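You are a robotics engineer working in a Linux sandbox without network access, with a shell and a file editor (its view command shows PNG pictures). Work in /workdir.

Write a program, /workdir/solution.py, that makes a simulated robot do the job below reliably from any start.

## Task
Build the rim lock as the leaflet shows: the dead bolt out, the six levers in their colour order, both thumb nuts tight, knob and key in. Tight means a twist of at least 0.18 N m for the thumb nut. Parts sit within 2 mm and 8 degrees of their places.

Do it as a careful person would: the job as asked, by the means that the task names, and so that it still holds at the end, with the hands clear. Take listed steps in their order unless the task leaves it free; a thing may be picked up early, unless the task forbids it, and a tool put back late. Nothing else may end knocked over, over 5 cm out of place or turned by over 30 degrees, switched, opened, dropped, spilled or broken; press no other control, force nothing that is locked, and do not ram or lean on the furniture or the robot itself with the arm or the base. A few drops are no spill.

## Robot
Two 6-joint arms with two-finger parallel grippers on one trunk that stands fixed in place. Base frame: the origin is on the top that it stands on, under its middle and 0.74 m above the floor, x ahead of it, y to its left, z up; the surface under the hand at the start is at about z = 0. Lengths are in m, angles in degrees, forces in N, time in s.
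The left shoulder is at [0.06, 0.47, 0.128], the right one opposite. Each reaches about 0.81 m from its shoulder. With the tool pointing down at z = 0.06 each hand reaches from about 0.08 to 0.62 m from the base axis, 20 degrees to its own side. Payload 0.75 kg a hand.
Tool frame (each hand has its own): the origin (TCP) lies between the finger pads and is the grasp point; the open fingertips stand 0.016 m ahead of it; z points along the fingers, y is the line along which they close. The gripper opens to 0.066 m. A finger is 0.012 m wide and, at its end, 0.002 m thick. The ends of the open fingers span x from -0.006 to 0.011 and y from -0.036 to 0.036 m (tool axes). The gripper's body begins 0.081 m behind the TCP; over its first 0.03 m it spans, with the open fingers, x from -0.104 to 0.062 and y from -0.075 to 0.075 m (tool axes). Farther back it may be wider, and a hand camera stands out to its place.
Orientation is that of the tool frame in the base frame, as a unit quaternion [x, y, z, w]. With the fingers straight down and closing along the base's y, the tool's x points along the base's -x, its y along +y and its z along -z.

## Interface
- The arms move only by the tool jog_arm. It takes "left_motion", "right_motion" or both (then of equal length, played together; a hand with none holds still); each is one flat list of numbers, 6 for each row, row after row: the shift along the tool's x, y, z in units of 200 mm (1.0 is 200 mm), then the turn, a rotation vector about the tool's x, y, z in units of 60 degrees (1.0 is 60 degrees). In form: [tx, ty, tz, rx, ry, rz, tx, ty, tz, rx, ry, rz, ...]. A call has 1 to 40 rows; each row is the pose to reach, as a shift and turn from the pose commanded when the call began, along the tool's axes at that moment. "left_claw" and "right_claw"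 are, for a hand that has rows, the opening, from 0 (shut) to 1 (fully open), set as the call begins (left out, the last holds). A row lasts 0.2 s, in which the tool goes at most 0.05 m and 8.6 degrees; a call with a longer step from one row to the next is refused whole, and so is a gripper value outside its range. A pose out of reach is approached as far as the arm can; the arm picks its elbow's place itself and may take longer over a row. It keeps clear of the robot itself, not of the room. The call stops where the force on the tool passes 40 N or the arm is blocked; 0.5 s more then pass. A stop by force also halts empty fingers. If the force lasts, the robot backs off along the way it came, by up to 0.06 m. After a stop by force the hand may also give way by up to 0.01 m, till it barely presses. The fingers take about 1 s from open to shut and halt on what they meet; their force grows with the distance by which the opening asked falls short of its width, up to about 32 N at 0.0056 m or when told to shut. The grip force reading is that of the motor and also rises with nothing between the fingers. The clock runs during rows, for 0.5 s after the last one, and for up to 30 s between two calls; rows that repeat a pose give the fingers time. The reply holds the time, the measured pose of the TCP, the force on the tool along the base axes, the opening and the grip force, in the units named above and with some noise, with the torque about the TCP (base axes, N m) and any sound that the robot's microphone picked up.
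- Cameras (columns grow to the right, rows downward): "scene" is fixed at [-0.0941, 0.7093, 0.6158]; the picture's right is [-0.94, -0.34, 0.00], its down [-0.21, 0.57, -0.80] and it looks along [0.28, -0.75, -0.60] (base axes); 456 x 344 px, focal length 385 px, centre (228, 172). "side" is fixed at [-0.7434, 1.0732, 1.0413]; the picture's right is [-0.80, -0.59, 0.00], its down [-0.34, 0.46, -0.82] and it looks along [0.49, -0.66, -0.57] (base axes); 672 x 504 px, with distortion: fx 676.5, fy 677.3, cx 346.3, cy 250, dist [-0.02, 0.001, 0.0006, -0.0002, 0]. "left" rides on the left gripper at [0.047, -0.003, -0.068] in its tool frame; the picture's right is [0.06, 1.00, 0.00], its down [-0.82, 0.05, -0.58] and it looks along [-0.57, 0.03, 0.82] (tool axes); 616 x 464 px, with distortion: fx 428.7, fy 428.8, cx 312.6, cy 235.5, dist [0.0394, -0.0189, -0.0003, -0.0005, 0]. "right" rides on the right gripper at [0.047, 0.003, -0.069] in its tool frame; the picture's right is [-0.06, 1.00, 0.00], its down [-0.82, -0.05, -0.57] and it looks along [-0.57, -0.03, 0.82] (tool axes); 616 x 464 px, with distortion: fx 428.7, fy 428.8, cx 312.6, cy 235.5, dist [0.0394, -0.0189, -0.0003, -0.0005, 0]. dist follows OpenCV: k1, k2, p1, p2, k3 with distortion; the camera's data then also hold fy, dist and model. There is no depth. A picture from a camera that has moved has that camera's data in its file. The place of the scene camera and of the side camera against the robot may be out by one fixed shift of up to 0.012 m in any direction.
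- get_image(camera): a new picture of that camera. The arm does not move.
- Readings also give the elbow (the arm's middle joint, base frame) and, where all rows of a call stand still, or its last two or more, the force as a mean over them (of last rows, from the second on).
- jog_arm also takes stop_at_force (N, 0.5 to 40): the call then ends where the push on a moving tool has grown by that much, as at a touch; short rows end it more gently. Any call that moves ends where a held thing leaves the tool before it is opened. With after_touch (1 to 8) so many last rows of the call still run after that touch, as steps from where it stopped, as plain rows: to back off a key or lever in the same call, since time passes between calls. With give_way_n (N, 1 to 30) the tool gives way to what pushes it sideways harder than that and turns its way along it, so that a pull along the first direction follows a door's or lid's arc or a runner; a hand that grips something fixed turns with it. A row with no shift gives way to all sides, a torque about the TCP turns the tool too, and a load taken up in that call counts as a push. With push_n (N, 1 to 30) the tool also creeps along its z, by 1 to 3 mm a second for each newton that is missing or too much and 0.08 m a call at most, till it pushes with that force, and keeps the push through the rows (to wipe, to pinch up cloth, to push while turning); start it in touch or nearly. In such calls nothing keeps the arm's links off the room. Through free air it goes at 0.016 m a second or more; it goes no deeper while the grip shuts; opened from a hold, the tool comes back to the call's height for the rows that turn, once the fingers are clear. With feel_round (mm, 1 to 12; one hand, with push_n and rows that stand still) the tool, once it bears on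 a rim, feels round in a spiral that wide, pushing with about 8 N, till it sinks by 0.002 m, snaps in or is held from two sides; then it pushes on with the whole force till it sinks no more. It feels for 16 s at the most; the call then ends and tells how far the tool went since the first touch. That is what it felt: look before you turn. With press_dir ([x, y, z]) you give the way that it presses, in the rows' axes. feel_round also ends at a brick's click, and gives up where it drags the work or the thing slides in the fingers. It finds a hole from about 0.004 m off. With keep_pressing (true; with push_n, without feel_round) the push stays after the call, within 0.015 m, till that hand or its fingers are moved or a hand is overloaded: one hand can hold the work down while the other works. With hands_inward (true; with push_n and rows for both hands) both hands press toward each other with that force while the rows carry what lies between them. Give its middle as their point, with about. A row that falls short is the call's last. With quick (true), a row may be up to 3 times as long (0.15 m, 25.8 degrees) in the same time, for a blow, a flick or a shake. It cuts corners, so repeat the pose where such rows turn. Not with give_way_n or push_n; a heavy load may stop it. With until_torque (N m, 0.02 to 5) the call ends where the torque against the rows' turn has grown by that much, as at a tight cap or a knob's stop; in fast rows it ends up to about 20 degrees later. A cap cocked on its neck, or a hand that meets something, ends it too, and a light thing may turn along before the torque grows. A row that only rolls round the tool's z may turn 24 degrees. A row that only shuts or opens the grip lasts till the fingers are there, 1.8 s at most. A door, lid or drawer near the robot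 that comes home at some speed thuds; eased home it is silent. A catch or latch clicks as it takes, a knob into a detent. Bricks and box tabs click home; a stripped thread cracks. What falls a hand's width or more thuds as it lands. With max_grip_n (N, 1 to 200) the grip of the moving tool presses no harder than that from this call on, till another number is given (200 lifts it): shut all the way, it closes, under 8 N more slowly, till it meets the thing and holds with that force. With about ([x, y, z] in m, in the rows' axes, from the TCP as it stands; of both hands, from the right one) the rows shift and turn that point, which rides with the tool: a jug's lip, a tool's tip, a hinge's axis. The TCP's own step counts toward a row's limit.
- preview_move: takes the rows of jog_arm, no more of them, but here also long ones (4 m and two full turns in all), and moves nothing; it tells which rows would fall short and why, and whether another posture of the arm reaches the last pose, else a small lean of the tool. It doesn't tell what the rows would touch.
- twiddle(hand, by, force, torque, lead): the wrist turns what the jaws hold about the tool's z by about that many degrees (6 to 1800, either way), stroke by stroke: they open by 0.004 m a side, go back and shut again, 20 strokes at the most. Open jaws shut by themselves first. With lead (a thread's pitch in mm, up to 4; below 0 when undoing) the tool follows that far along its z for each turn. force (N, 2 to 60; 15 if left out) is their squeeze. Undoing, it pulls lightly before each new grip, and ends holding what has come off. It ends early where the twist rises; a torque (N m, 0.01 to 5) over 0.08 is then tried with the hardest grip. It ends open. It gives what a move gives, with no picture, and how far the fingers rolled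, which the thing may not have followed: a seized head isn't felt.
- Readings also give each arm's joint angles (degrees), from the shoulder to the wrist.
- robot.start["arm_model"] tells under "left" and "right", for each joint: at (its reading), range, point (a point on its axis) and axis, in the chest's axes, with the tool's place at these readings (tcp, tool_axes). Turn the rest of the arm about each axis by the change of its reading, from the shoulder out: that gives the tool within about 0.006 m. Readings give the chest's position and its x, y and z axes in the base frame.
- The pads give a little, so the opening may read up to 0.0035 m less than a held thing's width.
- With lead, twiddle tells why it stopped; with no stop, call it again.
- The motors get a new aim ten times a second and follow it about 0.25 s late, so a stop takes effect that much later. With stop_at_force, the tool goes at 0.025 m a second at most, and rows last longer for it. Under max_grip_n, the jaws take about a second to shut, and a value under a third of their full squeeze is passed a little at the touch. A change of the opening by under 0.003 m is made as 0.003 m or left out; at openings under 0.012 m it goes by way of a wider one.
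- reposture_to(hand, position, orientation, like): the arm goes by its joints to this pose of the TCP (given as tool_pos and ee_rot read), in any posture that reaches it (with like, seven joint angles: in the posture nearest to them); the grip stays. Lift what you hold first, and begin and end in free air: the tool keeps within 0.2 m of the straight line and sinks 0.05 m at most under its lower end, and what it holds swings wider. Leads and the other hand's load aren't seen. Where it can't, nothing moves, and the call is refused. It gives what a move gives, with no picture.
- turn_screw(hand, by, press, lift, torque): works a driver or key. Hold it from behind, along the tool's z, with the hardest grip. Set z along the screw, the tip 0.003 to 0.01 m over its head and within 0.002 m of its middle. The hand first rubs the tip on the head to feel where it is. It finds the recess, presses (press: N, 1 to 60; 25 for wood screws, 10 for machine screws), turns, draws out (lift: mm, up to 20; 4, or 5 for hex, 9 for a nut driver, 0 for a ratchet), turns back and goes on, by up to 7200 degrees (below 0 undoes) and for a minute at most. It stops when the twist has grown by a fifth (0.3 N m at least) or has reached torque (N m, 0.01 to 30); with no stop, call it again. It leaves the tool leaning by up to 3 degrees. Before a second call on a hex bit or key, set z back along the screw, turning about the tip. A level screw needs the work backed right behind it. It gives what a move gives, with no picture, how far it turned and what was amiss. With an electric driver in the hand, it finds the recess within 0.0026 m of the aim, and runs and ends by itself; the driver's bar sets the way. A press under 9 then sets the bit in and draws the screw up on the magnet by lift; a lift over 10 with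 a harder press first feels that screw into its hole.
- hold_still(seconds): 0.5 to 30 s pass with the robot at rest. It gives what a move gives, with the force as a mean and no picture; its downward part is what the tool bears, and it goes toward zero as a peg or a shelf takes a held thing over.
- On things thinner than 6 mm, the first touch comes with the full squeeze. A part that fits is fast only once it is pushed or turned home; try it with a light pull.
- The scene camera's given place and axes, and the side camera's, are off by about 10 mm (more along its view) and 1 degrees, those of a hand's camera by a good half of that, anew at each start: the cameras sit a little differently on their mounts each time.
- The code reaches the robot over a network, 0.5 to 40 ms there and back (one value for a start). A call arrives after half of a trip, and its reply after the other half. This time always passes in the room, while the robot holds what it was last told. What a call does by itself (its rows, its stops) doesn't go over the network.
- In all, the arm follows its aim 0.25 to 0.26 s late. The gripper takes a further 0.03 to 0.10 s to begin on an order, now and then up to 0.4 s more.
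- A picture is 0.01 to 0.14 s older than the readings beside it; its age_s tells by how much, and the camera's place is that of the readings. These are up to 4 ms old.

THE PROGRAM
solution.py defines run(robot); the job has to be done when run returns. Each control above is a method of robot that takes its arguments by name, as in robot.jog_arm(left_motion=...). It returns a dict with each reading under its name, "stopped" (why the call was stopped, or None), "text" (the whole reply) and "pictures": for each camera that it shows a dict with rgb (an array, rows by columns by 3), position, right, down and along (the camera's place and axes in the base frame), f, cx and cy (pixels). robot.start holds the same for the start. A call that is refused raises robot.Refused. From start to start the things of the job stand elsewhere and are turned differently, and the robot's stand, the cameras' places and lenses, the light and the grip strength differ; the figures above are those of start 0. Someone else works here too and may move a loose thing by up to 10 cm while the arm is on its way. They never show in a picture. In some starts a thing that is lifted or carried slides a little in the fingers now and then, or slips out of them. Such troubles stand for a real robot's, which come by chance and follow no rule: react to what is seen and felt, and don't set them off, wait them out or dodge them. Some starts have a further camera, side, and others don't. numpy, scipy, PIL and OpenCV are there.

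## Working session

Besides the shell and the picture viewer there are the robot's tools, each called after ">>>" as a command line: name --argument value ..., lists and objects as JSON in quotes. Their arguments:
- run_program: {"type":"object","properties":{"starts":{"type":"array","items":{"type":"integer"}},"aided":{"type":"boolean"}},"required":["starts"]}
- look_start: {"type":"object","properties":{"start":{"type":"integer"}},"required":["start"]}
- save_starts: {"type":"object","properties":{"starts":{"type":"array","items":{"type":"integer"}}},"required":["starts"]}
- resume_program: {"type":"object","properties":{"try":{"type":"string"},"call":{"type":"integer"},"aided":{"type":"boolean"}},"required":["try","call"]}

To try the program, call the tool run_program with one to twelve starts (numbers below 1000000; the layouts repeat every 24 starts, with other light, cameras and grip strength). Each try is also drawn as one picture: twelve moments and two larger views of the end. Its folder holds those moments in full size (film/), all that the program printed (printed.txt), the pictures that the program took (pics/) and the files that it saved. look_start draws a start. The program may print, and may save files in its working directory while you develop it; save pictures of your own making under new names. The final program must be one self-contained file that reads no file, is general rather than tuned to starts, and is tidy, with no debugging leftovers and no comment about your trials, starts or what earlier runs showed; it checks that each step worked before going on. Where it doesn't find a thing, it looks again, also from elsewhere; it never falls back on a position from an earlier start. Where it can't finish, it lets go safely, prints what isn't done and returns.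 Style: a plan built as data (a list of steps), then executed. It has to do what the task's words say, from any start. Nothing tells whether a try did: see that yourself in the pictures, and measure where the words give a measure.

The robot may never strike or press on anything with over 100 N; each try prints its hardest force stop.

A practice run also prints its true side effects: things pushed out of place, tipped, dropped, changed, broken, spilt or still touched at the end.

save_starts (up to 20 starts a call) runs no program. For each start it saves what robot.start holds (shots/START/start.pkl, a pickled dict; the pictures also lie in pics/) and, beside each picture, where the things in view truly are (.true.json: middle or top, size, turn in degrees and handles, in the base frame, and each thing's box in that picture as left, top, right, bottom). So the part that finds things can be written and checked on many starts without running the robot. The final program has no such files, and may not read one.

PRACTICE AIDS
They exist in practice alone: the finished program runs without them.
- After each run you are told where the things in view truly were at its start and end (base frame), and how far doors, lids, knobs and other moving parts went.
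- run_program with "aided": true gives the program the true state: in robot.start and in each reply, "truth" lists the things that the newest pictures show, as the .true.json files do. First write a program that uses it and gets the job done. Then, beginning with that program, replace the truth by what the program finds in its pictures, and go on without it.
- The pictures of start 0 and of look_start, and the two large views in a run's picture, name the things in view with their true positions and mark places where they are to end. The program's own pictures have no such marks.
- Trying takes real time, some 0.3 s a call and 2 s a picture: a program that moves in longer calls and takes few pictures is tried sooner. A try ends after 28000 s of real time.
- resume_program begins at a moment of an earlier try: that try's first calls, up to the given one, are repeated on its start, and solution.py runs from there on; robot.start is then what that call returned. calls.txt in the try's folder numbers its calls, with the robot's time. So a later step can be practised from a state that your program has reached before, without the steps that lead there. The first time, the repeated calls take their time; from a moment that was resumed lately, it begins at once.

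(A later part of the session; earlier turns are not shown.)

```bash
cd /workdir && cat src/50_arm* src/52_view* src/55_calib* src/60_rig*
```

```text
# ---------------------------------------------------------------- arms

class Snag(Exception):
    """Something went wrong that another go may mend."""


class Lost(Exception):
    """Something went wrong that no further go will mend."""


FULL_OPENING = 66.0
JOINT_SCATTER = 0.15  # of the place where a joint comes to rest
STICKY = np.array([1, 1, 1, 0, 0, 1], bool)  # joints whose friction holds them while others move
JOINT_SETS = [np.flatnonzero((a, b, c, 1, 1, d)) for a, b, c, d in itertools.product((0, 1), repeat=4)]


class Arm:
    """Drives one arm in a closed loop on its readings.  Its poses are true ones, as far as they are calibrated."""

    def __init__(self, rig, side):
        self.rig, self.side = rig, side
        self.offsets = np.zeros(15)  # shift of the shoulder, zeros of the joints, step from the tool to the hand
        self.fix = np.eye(4)  # what the last picture adds to that
        # A joint stands while its aim leads it by less than a dead band: the band's middle and half width.
        self.band = np.array([(0, 0.27), (-1.0, 0.72), (-0.45, 0.42), (0, 0.1), (0, 0.15), (0, 0.4)])
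        self.band_cov = np.array([spread(*s) for s in ((.1, .1), (.5, .2), (.3, .12), (.05, .03), (.1, .05), (.1, .1))])
        self.q = self.aim = self.width = self.force = self.twist = None
        self.camera = self.camera_cov = None  # the camera in the hand, as its pictures of the fingers have it
        self.held = self.in_hand = self.hold_width = None
        self.gripping = False
        self.caution = 3

    def read(self, reply):
        q = np.array(reply[self.side + "_joint angles"])[[0, 1, 3, 4, 5, 6]] * JOINT_SIGN[self.side]
        tool = pose(Rotation.from_quat(reply[self.side + "_ee_rot"]).as_matrix(),
                    np.array(reply[self.side + "_tool_pos"]) * 1000)
        frames, weights = links(self.side, q), np.repeat([1 / 0.1, 1 / 0.06], 3)
        rates = joint_rates(frames, frames[-1]) * weights[:, None]
        miss = to_step(inv(frames[-1]) @ tool) * weights
        self.q = q + np.linalg.solve(rates.T @ rates + np.eye(6) / 0.03 ** 2, rates.T @ miss)
        self.width = reply[self.side + "_grip_width"] * 1000
        self.force = np.array(reply[self.side + "_contact_force"])
        self.twist = -tool[:3, 2] @ reply[self.side + "_wrist_torque"]

    def chain(self, q):
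        """The true frames of the links and of the hand, for a reading."""
        frames = [at(*self.offsets[:3]) @ f for f in links(self.side, q + self.offsets[3:9])]
        return frames[:6] + [frames[6] @ from_step(self.offsets[9:])]

    @property
    def hand(self):
        return self.fix @ self.chain(self.q)[-1]

    def joints_for(self, hand):
        tool = at(*-self.offsets[:3]) @ inv(self.fix) @ hand @ inv(from_step(self.offsets[9:]))
        q = joint_angles(self.side, tool)
        return None if q is None else q - self.offsets[3:9]

    def room_at(self, q):
        """Roughly how many degrees or millimetres a posture is from the limits of the joints and of the robot's body."""
        return -np.inf if q is None else min(joint_room(q), base_room(self.side, q) - self.caution)

    def take_aim(self):
        """Makes the robot's own aim a known one, with the arm staying where it is."""
        self.aim = self.q + self.band[:, 0]
        tool = tool_pose(self.side, self.aim)
        self.rig.call("reposture_to", hand=self.side, position=(tool[:3, 3] / 1000).tolist(),
                      orientation=Rotation.from_matrix(tool[:3, :3]).as_quat().tolist())
        self.doubt_sag(0.15)

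    def play(self, aims, opening=None, **options):
        """Sends aims for the joints, one row each."""
        back = inv(tool_pose(self.side, self.aim))
        rows = [to_step(back @ tool_pose(self.side, aim)) / np.repeat([200, 60], 3) for aim in aims]
        options[self.side + "_motion"] = np.ravel(rows).tolist()
        if opening is not None:
            options[self.side + "_claw"] = float(np.clip(opening / FULL_OPENING, 0, 1))
            self.gripping = opening == 0
        reply = self.rig.call("jog_arm", **options)
        self.aim = aims[-1]
        if reply["stopped"]:
            self.take_aim()
            if "until_torque" in options and "torque" in reply["stopped"]:
                return False
            raise Snag("the arm was stopped: " + str(reply["stopped"]))
        if "out of reach" in reply["text"]:
            self.caution += 6 * ("body" in reply["text"])
            self.take_aim()
            raise Snag("the arm could not follow its way")
        return True

    def roll(self, angle, stride, **options):
        """Turns the last joint to an angle in rows of a given stride; tells whether no torque ended that."""
        aims = np.linspace(self.aim, np.r_[self.aim[:5], angle], int(abs(angle - self.aim[5]) / stride) + 2)[1:]
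        aims = np.vstack([aims, aims[-1:]])
        return all(self.play(aims[k:k + 40], **options) for k in range(0, len(aims), 40))

    def check_arrival(self):
        if np.abs(self.aim - self.band[:, 0] - self.q).max() > 4:
            self.take_aim()
            raise Snag("the arm fell short of its aim")

    def doubt_sag(self, amount):
        self.band_cov[:, 0, 0] += (amount * np.array([0.3, 1, 0.7, 0.2, 0.5, 0.2])) ** 2

    def ways(self, change):
        return np.where(STICKY, np.sign(change), np.clip(change / 0.5, -1, 1))

    def aim_for(self, q, change):
        return q + self.band[:, 0] + self.ways(change) * self.band[:, 1]

    def learn_band(self, change, moved):
        """Takes in how far the aim leads each joint that went freely, or that should have gone and did not."""
        self.doubt_sag(0.03 + 0.01 * np.abs(moved[1:3]).sum())
        for j, way in enumerate(self.ways(change)):
            h = np.array([1, way])
            surprise = self.aim[j] - self.q[j] - h @ self.band[j]
            if not STICKY[j] or moved[j] * way > 0.08 or surprise * way > 0:
                gain = self.band_cov[j] @ h / (h @ self.band_cov[j] @ h + JOINT_SCATTER ** 2)
                self.band[j] += gain * np.clip(surprise, -0.8, 0.8)
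                self.band_cov[j] -= np.outer(gain, h @ self.band_cov[j])

    def follow(self, path, pace=1.0, free=True, taut=False, **options):
        """Moves through joint postures; if taut, the joints first take up their slack, so that they start together."""
        aims, before, last = [self.aim], self.q, self.q
        for q in path:
            change = np.where(np.abs(q - last) > 0.05, q - last, 0)
            if taut and q is path[0]:
                aims.append(self.aim_for(last, change))
            begin, end, last = aims[-1], self.aim_for(q, change), q
            coarse = [tool_pose(self.side, a) for a in np.linspace(begin, end, 7)]
            steps = np.array([to_step(inv(a) @ b) for a, b in zip(coarse, coarse[1:])])
            rows = 6 * np.linalg.norm(steps.reshape(-1, 2, 3), axis=2).max(axis=0) / (45, 8) / pace
            aims += list(np.linspace(begin, end, int(np.ceil(rows.max() + 1e-6)) + 1)[1:])
        if len(aims) == 2 and np.abs(aims[1] - aims[0]).max() < 0.4:
            # the motors ignore so small a change, so slacken the shoulder's aim on the way
            aims.insert(1, aims[1] + [0, -0.4 if change[1] >= 0 else 0.4, 0, 0, 0, 0])
        aims += [aims[-1]] * (1 if len(aims) < 5 else 2)
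        for k in range(1, len(aims), 20):
            self.play(aims[k:k + 20], **options)
        if free:
            self.learn_band(change, self.q - before)

    def glide(self, goal, pace=0.25, **options):
        """Moves the hand along a straight line."""
        path = [self.joints_for(hand) for hand in line(self.hand, goal)]
        if min(map(joint_room, path)) < 0:
            raise Snag("a straight move leads out of reach")
        self.follow(path, pace, taut=True, **options)

    def work_fingers(self, opening):
        """Opens or shuts the fingers while no joint is on the point of moving."""
        rest = self.q + self.band[:, 0]
        self.play([rest] * 3)
        self.play([rest] * 5, opening)

    def stir(self, tip, reach):
        """Wriggles a frame on the hand with the wrist, by up to reach in x, y and heading, while the arm bears on."""
        frames = self.chain(self.q)
        rates = joint_rates(frames, frames[-1] @ tip)[[0, 1, 5], 3:]
        turns = np.linspace(0, 1, 17)[1:]
        moves = np.sin(np.pi * turns) ** 0.7 * np.array([np.cos(17 * turns), np.sin(17 * turns), np.sin(11 * turns)])
        wrist = np.linalg.lstsq(rates, moves * np.array(reach)[:, None], rcond=0.02)[0].T
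        self.play([self.aim + np.r_[0, 0, 0, offset] for offset in wrist] + [self.aim])

    def miss(self, goal, tip):
        """The step that is left for a frame on the hand, in the goal's axes."""
        return -to_step(inv(goal) @ self.hand @ tip)

    def posture_near(self, goal, tip, allowed):
        """A posture that takes a frame on the hand to a goal close by, with few joints: each adds its scatter."""
        frames = self.chain(self.q)
        rates = joint_rates(frames, frames[-1] @ tip) / np.array(allowed)[:, None]
        miss, options = self.miss(goal, tip) / allowed, []
        for chosen in JOINT_SETS:
            a, q = rates[:, chosen], self.q.copy()
            step = np.linalg.solve(a.T @ a + 0.05 * np.eye(len(chosen)), a.T @ miss)
            q[chosen] += step
            options.append((np.sum((a @ step - miss) ** 2) + np.sum((a * JOINT_SCATTER) ** 2), q))
        return min(options, key=lambda option: option[0])[1]

    def nudge(self, goal, tip, allowed, **options):
        self.follow([self.posture_near(goal, tip, allowed)], pace=0.15, **options)

    def settle(self, goal, tip, allowed, goes=8):
        """Nudges until the frame on the hand is as near the goal as allowed; tells whether it is."""
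        for _ in range(goes):
            if np.all(np.abs(self.miss(goal, tip)) <= allowed):
                return True
            self.nudge(goal, tip, allowed)
        return bool(np.all(np.abs(self.miss(goal, tip)) <= allowed))


# ---------------------------------------------------------------- views

class View(Picture):
    """A picture from a hand's camera, with the posture in which it was taken."""

    def __init__(self, shot, arm):
        super().__init__(shot)
        self.arm, self.q, self.fix, self.width = arm, arm.q, arm.fix, round(arm.width, 1)

    @property
    def camera(self):
        return self.fix @ self.arm.chain(self.q)[-1] @ self.arm.camera

    def blockers(self, things, margin=-0.1):
        """The fingers and the things, as far as they are in this picture."""
        found, back = [(fingers_bulk(self.width), inv(self.arm.camera), 1.5)], inv(self.camera)
        for thing in things:
            pixels = self.project(apply(back @ thing.place, thing.shape.hull))
            if np.all(pixels.max(axis=0) > 0) and np.all(pixels.min(axis=0) < self.size):
                found.append((thing.shape, back @ thing.place, margin))
        return found

    def ground(self, pixels, height=0.0):
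        """Where the rays through the pixels meet a level plane."""
        camera = self.camera
        rays = self.rays(pixels) @ camera[:3, :3].T
        return camera[:3, 3] + rays * ((height - camera[2, 3]) / np.minimum(rays[..., 2:], -0.05))

    def locate(self, shape, guess, cov, blockers):
        """The best fit of a shape near a guessed place in the room; its place is given in the camera."""
        prior = inv(self.camera) @ guess
        doubt = np.sqrt(cov.diagonal()[:3].max()) * self.focal[0] / max(np.linalg.norm(prior[:3, 3]), 60)
        starts = [prior]
        if doubt > 2:
            starts += [place for _, place in self.slide(shape, prior, 2 * int(min(1.5 * doubt, 30)), blockers, 3)]
        fits = [self.fit(shape, start, cov, blockers, 6 if doubt < 12 else 12, prior) for start in starts]

        def merit(fit):
            away = to_step(inv(prior) @ fit.place)
            return fit.score - 0.002 * away @ np.linalg.solve(cov, away)
        return max(fits, key=merit)

    def observe(self, shape, guess, cov, blockers):
        """The place of a shape and its covariance once this picture is taken in, and the fit behind them."""
        fit = self.locate(shape, guess, cov, blockers)
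        eye = inv(fit.place)[:3, 3] - shape.hull.mean(axis=0)
        # a slight error in a shape's size makes a large one in its distance
        ray = np.r_[eye, 0, 0, 0] * shape.vague / np.linalg.norm(np.ptp(shape.hull, axis=0))
        damping = np.linalg.inv(np.eye(6) + fit.info @ np.outer(ray, ray))
        pull = fit.pull + fit.info @ to_step(inv(guess) @ self.camera @ fit.place)
        cov = np.linalg.inv(np.linalg.inv(cov) + damping @ fit.info)
        return guess @ from_step(cov @ damping @ pull), cov, fit

    def shows(self, shape, place, blockers):
        """How much of the near side of a shape at this place is in sight."""
        place = inv(self.camera) @ place
        if np.linalg.norm(place[:3, 3]) > SIGHT:
            return 0.0
        index, along = shape.seen_from(inv(place)[:3, 3], most=120)
        return self.clear(apply(place, shape.points(index, along)), blockers).sum() / max(len(index), 1)

    def tint(self, points):
        """Redness, blueness and brightness, as logarithms, of what shows within the outline of points in the room."""
        outline = cv2.convexHull(self.project(apply(inv(self.camera), points)).clip(-1e4, 1e4).astype(np.int32))
        mask = cv2.fillConvexPoly(np.zeros(self.rgb.shape[:2], np.uint8), outline, 1) > 0
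        r, g, b = np.log(self.rgb[mask] + 6).T if mask.any() else np.zeros((3, 1))
        return np.median([r - g, b - g, g], axis=1)

    def spots(self, things, supports):
        """Where edges that no known thing explains run in several directions, as (strength, pixel)."""
        pixels = np.stack(np.meshgrid(*(np.arange(1.5, n, 4) for n in self.size)), axis=-1)
        seen = apply(inv(self.camera), self.ground(pixels, 3.0)).reshape(-1, 3)
        free = self.clear(seen, self.blockers([t for t in things if t not in supports], 2.5))
        free = (free & (np.linalg.norm(seen, axis=1) < SIGHT)).reshape(pixels.shape[:2]).astype(np.uint8)
        free = cv2.resize(cv2.erode(free, None), self.size, interpolation=cv2.INTER_NEAREST)
        for thing in supports:
            for ends in apply(inv(self.camera) @ thing.place, thing.shape.edges[:, :2]):
                if ends[:, 2].min() > 20:
                    cv2.line(free, *self.project(ends).astype(int).tolist(), 0, 6)
        xx, xy, yy = (np.sum(self.slopes[i] * self.slopes[j], axis=2) for i, j in ((0, 0), (0, 1), (1, 1)))
        tensor = np.dstack([xx, xy, yy]) * (free / (xx + yy + (6 * self.faint) ** 2))[..., None]
        found = []
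        for sigma in (7, 18):
            xx, xy, yy = cv2.split(cv2.GaussianBlur(tensor, (0, 0), sigma))
            lesser = sigma * (xx + yy - np.hypot(xx - yy, 2 * xy))
            peaks = np.argwhere((lesser > 0.7) & (lesser >= cv2.dilate(lesser, np.ones((3 * sigma,) * 2))))
            found += [(lesser[y, x], np.array([x, y], float)) for y, x in peaks]
        found.sort(key=lambda spot: -spot[0])
        return [spot for k, spot in enumerate(found) if all(np.linalg.norm(spot[1] - other) > 18 for _, other in found[:k])]

    def share(self, shape, fit):
        """How much of the shape's near side this picture shows."""
        return fit.count / max(len(shape.seen_from(inv(fit.place)[:3, 3])[0]), 1)

    def hunt(self, shape, places, reach, cell, cov, things, tries=4):
        """The best fit of a shape that lies like one of the places, anywhere within reach of them."""
        centre = np.mean([apply(place, shape.hull).mean(axis=0) for place in places], axis=0)
        size = np.linalg.norm(np.ptp(shape.hull, axis=0)) / 2
        chart, blockers = Chart([self], centre, reach + 1.2 * size, cell, things), self.blockers(things)
        matches = chart.sweep(shape, places, reach, keep=1)[:tries]
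        pixels = 3 * cell * self.focal[0] / np.linalg.norm(centre - chart.eye)
        fits = [self.fit(shape, inv(self.camera) @ place, cov, blockers, max(6, 2 * pixels)) for _, place in matches]
        return max(fits, key=lambda fit: fit.score * min(1, self.share(shape, fit) / 0.6))


# ---------------------------------------------------------------- calibration

ARM_SPREAD = np.array([0.3, 0.3, 1.0, 1.0, 1.0, 1.0, 3.0, 3.0, 3.0, 0.7, 0.4, 0.6, 0.3, 0.3, 0.3])
ARM_SLACK = spread(0.3, 0.3, 0.3, 0.08, 0.08, 0.08)  # what the arm's model leaves unexplained, in the hand's axes


def with_slack(info, thing_in_hand):
    """What a fit says about the arm's model, given that the model is not exact."""
    a = carry(inv(thing_in_hand))
    return info @ np.linalg.inv(np.eye(6) + a @ ARM_SLACK @ a.T @ info)


def calibrate(arms, fixtures, sightings):
    """Fits the arms' offsets and the places of the fixtures, which stand level, to all sightings of them."""
    column = {arm: 15 * k for k, arm in enumerate(arms)}
    column.update({thing: 15 * len(arms) + 3 * k for k, thing in enumerate(fixtures)})
    stiff = np.r_[np.tile(ARM_SPREAD ** -2, len(arms)), np.full(3 * len(fixtures), 1e-5)]
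    for _ in range(8):
        normal = np.diag(stiff)
        pull = -stiff * np.r_[np.ravel([arm.offsets for arm in arms]), np.zeros(3 * len(fixtures))]
        for arm, q, thing, in_hand, info in sightings:
            frames, back = arm.chain(q), inv(thing.place)
            miss = to_step(back @ frames[-1] @ in_hand)
            rates = np.zeros((6, len(stiff)))
            rates[:, column[arm]:column[arm] + 15] = np.c_[carry(back)[:, :3], joint_rates(frames, thing.place),
                                                           carry(back @ frames[-1])]
            rates[[0, 1, 5], column[thing] + np.arange(3)] = -1
            weighed = rates.T @ info / np.sqrt(1 + miss @ info @ miss / 15)
            normal, pull = normal + weighed @ rates, pull - weighed @ miss
        step = np.linalg.solve(normal, pull)
        for arm in arms:
            arm.offsets = arm.offsets + step[column[arm]:column[arm] + 15]
        for thing in fixtures:
            x, y, angle = step[column[thing]:column[thing] + 3]
            thing.place = thing.place @ at(x, y, 0) @ rz(angle)
        if np.abs(step).max() < 0.03:
            break


# ---------------------------------------------------------------- the robot in its room

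CRUISE, HIGH_CRUISE = 78, 170  # the hand and its load travel above these: over all parts, and before the survey
PARK = {"left": at(200, 340, 230) @ DOWN, "right": at(200, -340, 230) @ DOWN}


class Thing:
    def __init__(self, name, shape, place=None):
        self.name, self.shape, self.place = name, shape, place


class Rig:
    """Both arms with their cameras, what stands round them, and the ways between."""

    def __init__(self, robot):
        self.robot = robot
        self.arms = [Arm(self, side) for side in SHOULDER]
        self.things = [Thing("stand", stand_bulk(), np.eye(4))]
        self.cruise = HIGH_CRUISE
        for arm in self.arms:
            arm.read(robot.start)

    def call(self, name, **arguments):
        try:
            reply = getattr(self.robot, name)(**arguments)
        except self.robot.Refused as refusal:
            raise Snag(f"{name} was refused: {refusal}")
        for arm in self.arms:
            arm.read(reply)
        return reply

    def picture(self, arm):
        return View(self.robot.get_image(camera=arm.side)["pictures"][arm.side], arm)

    def find_camera(self, arm, view):
        """Learns from the fingers in a picture where the camera sits in the hand."""
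        shape = fingers_shape(view.width)
        if arm.camera_cov is None:
            arm.camera = inv(tool_pose(arm.side, view.q)) @ view.given
            starts = [place for depth in range(-16, 17, 4)
                      for _, place in view.slide(shape, at(0, 0, depth) @ inv(arm.camera), 70)]
            fits = [view.fit(shape, start, spread(3, 3, 3, .5, .5, .5), reach=8) for start in starts]
            fit, cov = max(fits, key=lambda fit: fit.score), spread(5, 5, 5, .5, .5, .5)
        else:
            cov = arm.camera_cov + spread(.1, .1, .1, .02, .02, .02)
            fit = view.fit(shape, inv(arm.camera), cov, reach=3)
        if fit.score > 0.5:
            arm.camera, arm.camera_cov = inv(fit.place), np.linalg.inv(np.linalg.inv(cov) + fit.info)

    def standing(self, *without):
        """The things whose places are known and that no hand holds."""
        without += tuple(arm.held for arm in self.arms)
        return [thing for thing in self.things if thing.place is not None and thing not in without]

    def room(self, arm, *without):
        """All that this arm must keep clear of, as one shape; the other hand counts as parked."""
        shape = Shape()
        for thing in self.standing(*without):
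            shape.add(thing.shape, thing.place, edges=False)
        return shape.add(hand_bulk(FULL_OPENING), PARK[self.other(arm).side], edges=False)

    def other(self, arm):
        return self.arms[arm is self.arms[0]]

    def route(self, arm, start, goal, room, load):
        """Postures that lead up, across and down from one pose of the hand to another; None if there is no way."""
        def lowest(hand):
            return apply(hand, load.hull)[:, 2].min()

        step = to_step(inv(start) @ goal)
        near = np.linalg.norm((goal - start)[:2, 3]) < 40 and np.linalg.norm(step[3:]) < 25
        floor = min(lowest(start), lowest(goal))
        for level in (floor if near else max(floor, self.cruise)) + np.array([0, 15, 35, 65, 100, 150]):
            over = [raised(end, max(0, level - lowest(end))) for end in (start, goal)]
            up, down = line(start, over[0]), [over[1]] + line(over[1], goal)
            postures = [arm.joints_for(hand) for hand in up + down]
            if min(map(arm.room_at, postures)) < min(1, arm.room_at(arm.q) - 3):
                continue
            a, b = postures[len(up) - 1:len(up) + 1]
            count = int(np.abs((b - a) * [2, 2, 2, 1, 1, 0.6]).max() / 5) + 2
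            across = [arm.fix @ arm.chain(q)[-1] for q in np.linspace(a, b, count)]
            if (all(room.gap(load, hand) > 7 and lowest(hand) > level - 12 for hand in across)
                    and all(room.gap(load, hand) > min(0, room.gap(load, start)) - 1 for hand in up[:-1] + down[1:-1])):
                return postures
        return None

    def way(self, arm, goal, opening=None):
        """A free route from where the hand is, by way of open ground if need be; None if there is none."""
        load = Shape().add(hand_bulk(round(max(arm.width, opening or 0))))
        if arm.held:
            load.add(arm.held.shape, arm.in_hand, edges=False)
        room, middle = self.room(arm), at(220, SHOULDER[arm.side][1] / 3, 220) @ DOWN
        for stops in ([], [PARK[arm.side]], [middle]):
            stops = [arm.hand, *stops, goal]
            legs = [self.route(arm, a, b, room, load) for a, b in zip(stops, stops[1:])]
            if None not in legs:
                return sum(legs, [])
        return None

    def travel(self, arm, goal, opening=None):
        if goal is not PARK[arm.side]:
            self.park(self.other(arm))
        arm.fix = np.eye(4)
        path = self.way(arm, goal, opening)
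        if path is None:
            raise Snag("there is no free way for the " + arm.side + " hand")
        arm.follow(path, opening=opening)
        arm.check_arrival()

    def park(self, arm):
        if np.linalg.norm((arm.hand - PARK[arm.side])[:3, 3]) > 40:
            self.travel(arm, PARK[arm.side])

    def look(self, point, distance, arms=None, azimuths=range(0, 360, 30), pitches=(-10, 15), unlike=()):
        """Takes a picture of a point from a free pose, if it can from a direction unlike those of earlier views."""
        point, options = np.array(point, float), []
        for arm in arms or self.arms:
            room, load = self.room(arm), hand_bulk(FULL_OPENING)
            for azimuth, pitch, extra in itertools.product(azimuths, pitches, (0, 30, 70, 120)):
                hand = rz(azimuth) @ ry(pitch) @ rx(180)
                ray = (hand @ arm.camera)[:3, :3] @ unit(np.array([0, -0.17, 1]))
                eye = point - ray * (distance + extra)
                hand = at(*(eye - (hand @ arm.camera)[:3, 3])) @ hand
                q = arm.joints_for(hand)
                if arm.room_at(q) > 6 and q[2] > 25:
                    alike = max([ray @ unit(point - view.camera[:3, 3]) for view in unlike], default=0)
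                    cost = np.abs(q - arm.q).max() / 200 + extra / 60 + 8 * max(0, alike - 0.6) + abs(q[2] - 100) / 100
                    options.append((cost, arm, hand, eye, room, load))
        for _, arm, hand, eye, room, load in sorted(options, key=lambda option: option[0]):
            hidden = room.hides(eye, point[None] + 25 * unit(eye - point))[0]
            if not hidden and room.gap(load, hand) > 12 and self.way(arm, hand, FULL_OPENING):
                self.travel(arm, hand, None if arm.held else FULL_OPENING)
                return self.picture(arm)
        return None
```

```bash
cd /workdir && cat src/75_planner* src/80_fitter*
```

```text
# ---------------------------------------------------------------- choosing grips

HOVER = 35  # from so far back the hand looks at what it is about to take
Reach = collections.namedtuple("Reach", "cost place opening drop")  # place: of the part, turned to suit the grip
Move = collections.namedtuple("Move", "cost arm grip take leave")


def posture_cost(arm, hand):
    """How awkward a pose of the hand is; None if the arm cannot work there."""
    tilt = 180 - lean(hand)
    q = arm.joints_for(hand) if tilt < 58 else None
    room = arm.room_at(q)
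    if room < 4 or arm.room_at(arm.joints_for(raised(hand, 45))) < 2:
        return None
    return (tilt / 30) ** 2 + max(0, 1 - room / 25) + (max(0, 70 - q[2]) / 30) ** 2 + abs(q[5]) / 400


class Planner:
    """Chooses the arm and the grip with which a part can be both taken where it is and left somewhere else."""

    def __init__(self, rig, bench, part):
        self.rig, self.bench, self.part = rig, bench, part
        self.rooms = {arm: rig.room(arm, part) for arm in rig.arms}

    def ranked(self, arm, grip, places):
        costs = [(posture_cost(arm, place @ grip.place), extra, place) for extra, place in places]
        return sorted([(cost + extra, place) for cost, extra, place in costs if cost is not None], key=lambda c: c[0])

    def best(self, arm, grip, ranked, margins, drops):
        """The cheapest of the ranked places at which the hand, opened by one of the margins, has room."""
        room, best = self.rooms[arm], None
        for cost, place in ranked:
            for (k, margin), drop in itertools.product(enumerate(margins), drops):
                opening, hand = min(FULL_OPENING, grip.width + 2 * margin), raised(place, drop) @ grip.place
                least = cost + 0.4 * k + 0.25 * drop
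                if best and least >= best.cost:
                    continue
                gap = room.gap(hand_bulk(opening), hand)
                total = least + 0.5 * max(0, 3 - gap)
                ways = raised(hand, 15), raised(hand, 40), hand @ at(0, 0, -HOVER)
                if gap > 0.5 and (not best or total < best.cost) and all(room.gap(hand_bulk(opening), h) > 0.5 for h in ways):
                    best = Reach(total, place, opening, drop)
        return best

    def leave(self, arm, grip, targets, most_drop):
        drops = [drop for drop in (0, 1.5, 3, 5, 7, 9.5) if drop <= most_drop]
        return self.best(arm, grip, self.ranked(arm, grip, targets), (3, 2), drops)

    def plan(self, grips, targets, most_drop):
        """The best Move, or None; targets gives (cost, place) for all places where a grip may leave the part."""
        sources, options, best = [(0, self.part.place @ twin) for twin in self.part.kind.twins], [], None
        for arm, grip in itertools.product(self.rig.arms, grips):
            takes = self.ranked(arm, grip, sources)
            places = takes and targets(arm, grip)
            if places:
                options.append((grip.cost + takes[0][0] + min(cost for cost, _ in places), arm, grip, takes, places))
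        for least, arm, grip, takes, places in sorted(options, key=lambda option: option[0]):
            if best and least >= best.cost:
                break
            take = self.best(arm, grip, takes, (7, 4.5, 2.5), [0])
            leave = take and self.leave(arm, grip, places, most_drop)
            if leave and (not best or grip.cost + take.cost + leave.cost < best.cost):
                best = Move(grip.cost + take.cost + leave.cost, arm, grip, take, leave)
        return best

    def free_spots(self):
        """Points on the table between the boards that are far from everything, as (cost, point)."""
        fixed = [self.bench.jig, *self.bench.boards]
        table = ConvexHull(np.vstack([apply(thing.place, thing.shape.hull)[:, :2] for thing in fixed])).equations
        things = [thing for thing in self.rig.standing(self.part) if thing.name != "stand"]
        post, spots = Shape().rod(0, 0, 0.5, 1, 40), []
        for x, y in itertools.product(range(100, 401, 15), range(-330, 331, 15)):
            if (table @ (x, y, 1)).max() < -10:
                gap = min(thing.shape.gap(post, inv(thing.place) @ at(x, y, 0)) for thing in things)
                spots.append((max(0, 50 - gap + self.part.kind.size / 2) / 15 + np.hypot(x - 260, y) / 300, gap, (x, y)))
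        chosen = []
        for cost, gap, point in sorted(spots):
            if gap > self.part.kind.size / 2 + 8 and all(np.hypot(*np.subtract(point, p)) > 50 for _, p in chosen):
                chosen.append((cost, point))
        return chosen[:8]

    def resting_places(self, arm, grip):
        """Where a grip can put the part on the table so that it stands, or else lies a quarter turn nearer to that."""
        kind, options = self.part.kind, []
        for pitch in range(-50, 51, 5):
            turned = pose(ry(pitch) @ rx(180) @ inv(grip.place), (0, 0, 0))
            if lean(turned) <= kind.topple:
                options.append((2 * lean(turned) / kind.topple + (pitch / 30) ** 2, turned))
            elif lean(self.part.place) > 115 and abs(lean(turned) - 88) < 9:
                options.append((10 + abs(lean(turned) - 88) / 4, turned))
        places = []
        for (cost, turned), (extra, point) in itertools.product(sorted(options, key=lambda o: o[0])[:4], self.free_spots):
            hull = apply(turned, kind.shape.hull)
            middle = at(*-hull.mean(axis=0)[:2], -hull[:, 2].min()) @ turned
            places += [(cost + extra, at(*point, 0) @ spin @ middle) for spin in spins(45)]
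        return places


# ---------------------------------------------------------------- handling parts

ARM_DOUBT = spread(0.8, 0.8, 0.8, 0.25, 0.25, 0.25)  # of a calibrated camera's place
CASE_PLAY = spread(0.8, 0.8, 0, 0, 0, 0.4)
PADS = at(PAD_MIDDLE, 0, FINGER_TIP - 3)
SLIDES = spread(1, 0.3, 0.8, 1, 3, 1), spread(4, 0.5, 4, 4, 14, 4)  # of a part between the pads: usual, and after a slip


def note(*words):
    pass


class Handler:
    """Takes parts up and puts them down, looking before and after."""

    def __init__(self, rig, bench):
        self.rig, self.bench, self.snagged = rig, bench, False

    def in_sight(self, view, *without):
        """What may hide a thing in this view, the part in the hand included."""
        arm, blockers = view.arm, view.blockers(self.rig.standing(*without))
        if arm.held and arm.held not in without:
            blockers.append((arm.held.shape, inv(arm.camera) @ arm.in_hand, 1.5))
        return blockers

    def landmark(self):
        """What shows of the case, with its cover once that is on, and the things that this stands for."""
        case, cover = self.bench.case, self.bench.named("cover")[0]
        if cover.fitted:
            return Shape().add(case.shape).add(cover.shape), (case, cover)
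        return case.shape, (case,)

    def set_by_case(self, view):
        """Sets the hand's place right by the case in a view; what is off in the level is partly put down to the case."""
        arm, case, (shape, things) = view.arm, self.bench.case, self.landmark()
        place, _, fit = view.observe(shape, case.place, ARM_DOUBT + CASE_PLAY, self.in_sight(view, *things))
        note("case", fit.score, fit.count, to_step(inv(case.place) @ place))
        if fit.score < 0.3 or fit.count < 40:
            return False
        seen = to_step(inv(case.place) @ inv(view.fix) @ place)
        shift = level(case.place @ from_step(seen * (0.6, 0.6, 0, 0, 0, 0.5)) @ inv(case.place), 0)
        for thing in [case] + [part for part in self.bench.parts if part.fitted]:
            thing.place = shift @ thing.place
        arm.fix = view.fix = case.place @ inv(place) @ view.fix
        return True

    def look_at_part(self, view, part, doubt):
        """Refines the place of a part that lies somewhere; tells whether it showed there."""
        place, cov, fit = view.observe(part.shape, part.place, part.cov + doubt, self.in_sight(view, part))
        note(part.name, fit.score, fit.count, to_step(inv(part.place) @ place))
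        if fit.score > part.kind.plain:
            part.place, part.cov = place, cov
        return fit.score > part.kind.plain

    def look_in_hand(self, view):
        """Finds how the part sits between the fingers."""
        arm, part = view.arm, view.arm.held
        axes, blockers = carry(inv(arm.in_hand) @ PADS), view.blockers([])
        usual, slipped = (view.observe(part.shape, arm.hand @ arm.in_hand, part.cov + axes @ slide @ axes.T, blockers)
                          for slide in SLIDES)
        best = slipped if slipped[2].score > usual[2].score + 0.06 else usual
        if best[2].score < part.kind.plain + 0.1:
            for angle, depth in itertools.product((-40, -20, 0, 20, 40), (0, 5)):
                guess = arm.hand @ PADS @ at(0, 0, depth) @ ry(angle) @ inv(PADS) @ arm.in_hand
                other = view.observe(part.shape, guess, part.cov + axes @ SLIDES[1] @ axes.T, blockers)
                best = other if other[2].score > best[2].score + 0.1 else best
        if part.kind.blind:
            doubt = best[1] + spread(.3, .3, .3, .5, .5, 6)
            best = max((view.observe(part.shape, best[0] @ spin, doubt, blockers) for spin in (np.eye(4), *part.kind.blind)),
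                       key=lambda option: option[2].score)
        place, cov, fit = best
        note("in hand", usual[2].score, slipped[2].score, fit.score, fit.count, to_step(inv(PADS) @ inv(arm.hand) @ place @ inv(arm.in_hand) @ PADS))
        if fit.score > 0.7 * part.kind.plain:
            arm.in_hand, part.cov = inv(arm.hand) @ place, cov

    def check_hold(self, arm):
        if arm.width < arm.hold_width - min(3, arm.hold_width / 2):
            raise Snag(f"the {arm.held.name} slipped")

    def take(self, part, move):
        arm, grip = move.arm, move.grip
        turned = inv(part.place) @ move.take.place
        arm.take_aim()
        self.rig.travel(arm, move.take.place @ grip.place @ at(0, 0, -HOVER), move.take.opening)
        part.sure = False
        if not self.look_at_part(self.rig.picture(arm), part, ARM_DOUBT):
            raise Snag(f"the {part.name} is not where it was")
        goal, tips = part.place @ turned @ grip.place, at(PAD_MIDDLE, 0, FINGER_TIP)
        arm.glide(goal @ at(0, 0, -14))
        arm.settle(goal @ at(0, 0, -14) @ tips, tips, (2, 1.3, 4, 2, 2, 2), goes=3)
        arm.glide(goal @ at(0, 0, -2.5))
        arm.settle(goal @ tips, tips, (1.3, 1.5, 0.7, 1.5, 2, 1.5))
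        miss = arm.miss(goal @ tips, tips)
        note("before grip", miss)
        if np.linalg.norm(miss[:3]) > 4:
            raise Snag(f"the fingers did not get to the {part.name}")
        arm.work_fingers(0)
        note("after grip", arm.miss(goal @ tips, tips), arm.width)
        if not -4.5 < arm.width - grip.width < 2 or arm.width < 1.5:
            arm.work_fingers(move.take.opening)
            raise Snag(f"the fingers did not close on the {part.name} as they should")
        arm.held, arm.in_hand, arm.hold_width = part, inv(arm.hand) @ part.place @ turned, arm.width
        off = (inv(grip.place) @ inv(arm.in_hand))[1, 3]
        arm.in_hand, part.cov = at(0, off, 0) @ arm.in_hand, spread(.3, .3, .3, .5, .5, .5)
        arm.doubt_sag(0.2)
        arm.glide(raised(arm.hand, 30), pace=0.2)
        self.check_hold(arm)

    def lower(self, arm, goal, tip, start, end, play, enough):
        """Feels a frame on the hand down onto a goal, from one height to another; tells whether it got near enough."""
        height, stalls = -arm.miss(goal, tip)[2], 0
        while height > end + (enough if stalls else 0.7) and stalls < 5:
            stride = 3.0 if height > start - 4 or stalls else 6.0
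            arm.nudge(raised(goal, max(end - 0.5 - stalls, height - stride)), tip, (*play[:2], 0.5, 1, 1, play[2]), free=False)
            if stalls > 1:
                arm.stir(tip, (0.2 + 0.6 * stalls) * np.array([1, 1, play[2]]))
            self.check_hold(arm)
            last, height = height, -arm.miss(goal, tip)[2]
            note("  lower", stalls, arm.miss(goal, tip), arm.force)
            stalls = 0 if last - height > 1 else stalls + 1
        return height < end + enough

    def let_go(self, arm, opening, place):
        arm.work_fingers(opening)
        arm.held.place, arm.held = place, None
        arm.doubt_sag(0.2)

    def back_off(self, arm):
        arm.glide(arm.hand @ at(0, 0, -HOVER - 5))

    def held_grip(self, arm):
        return Grip(inv(arm.in_hand), round(arm.hold_width + 1), 0)

    def set_down(self, arm):
        """Puts the part in the hand on a free spot of the table, as upright as it can."""
        part = arm.held
        self.look_in_hand(self.rig.picture(arm))
        planner, grip = Planner(self.rig, self.bench, part), self.held_grip(arm)
        leave = planner.leave(arm, grip, planner.resting_places(arm, grip), 5)
        if leave is None:
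            raise Lost(f"there is no place to put the {part.name} down")
        note("set down", to_step(leave.place), lean(leave.place), leave.drop, 180 - lean(leave.place @ grip.place))
        self.rig.travel(arm, raised(leave.place, 20) @ grip.place)
        self.check_hold(arm)
        goal = at(*leave.place[:3, 3])
        tip = arm.in_hand @ inv(leave.place) @ goal
        arm.glide(raised(goal, leave.drop + 6) @ inv(tip))
        self.lower(arm, goal, tip, 6, leave.drop - 1.5, (3, 3, 5), 4)
        self.let_go(arm, leave.opening + 4, leave.place)
        self.back_off(arm)
```

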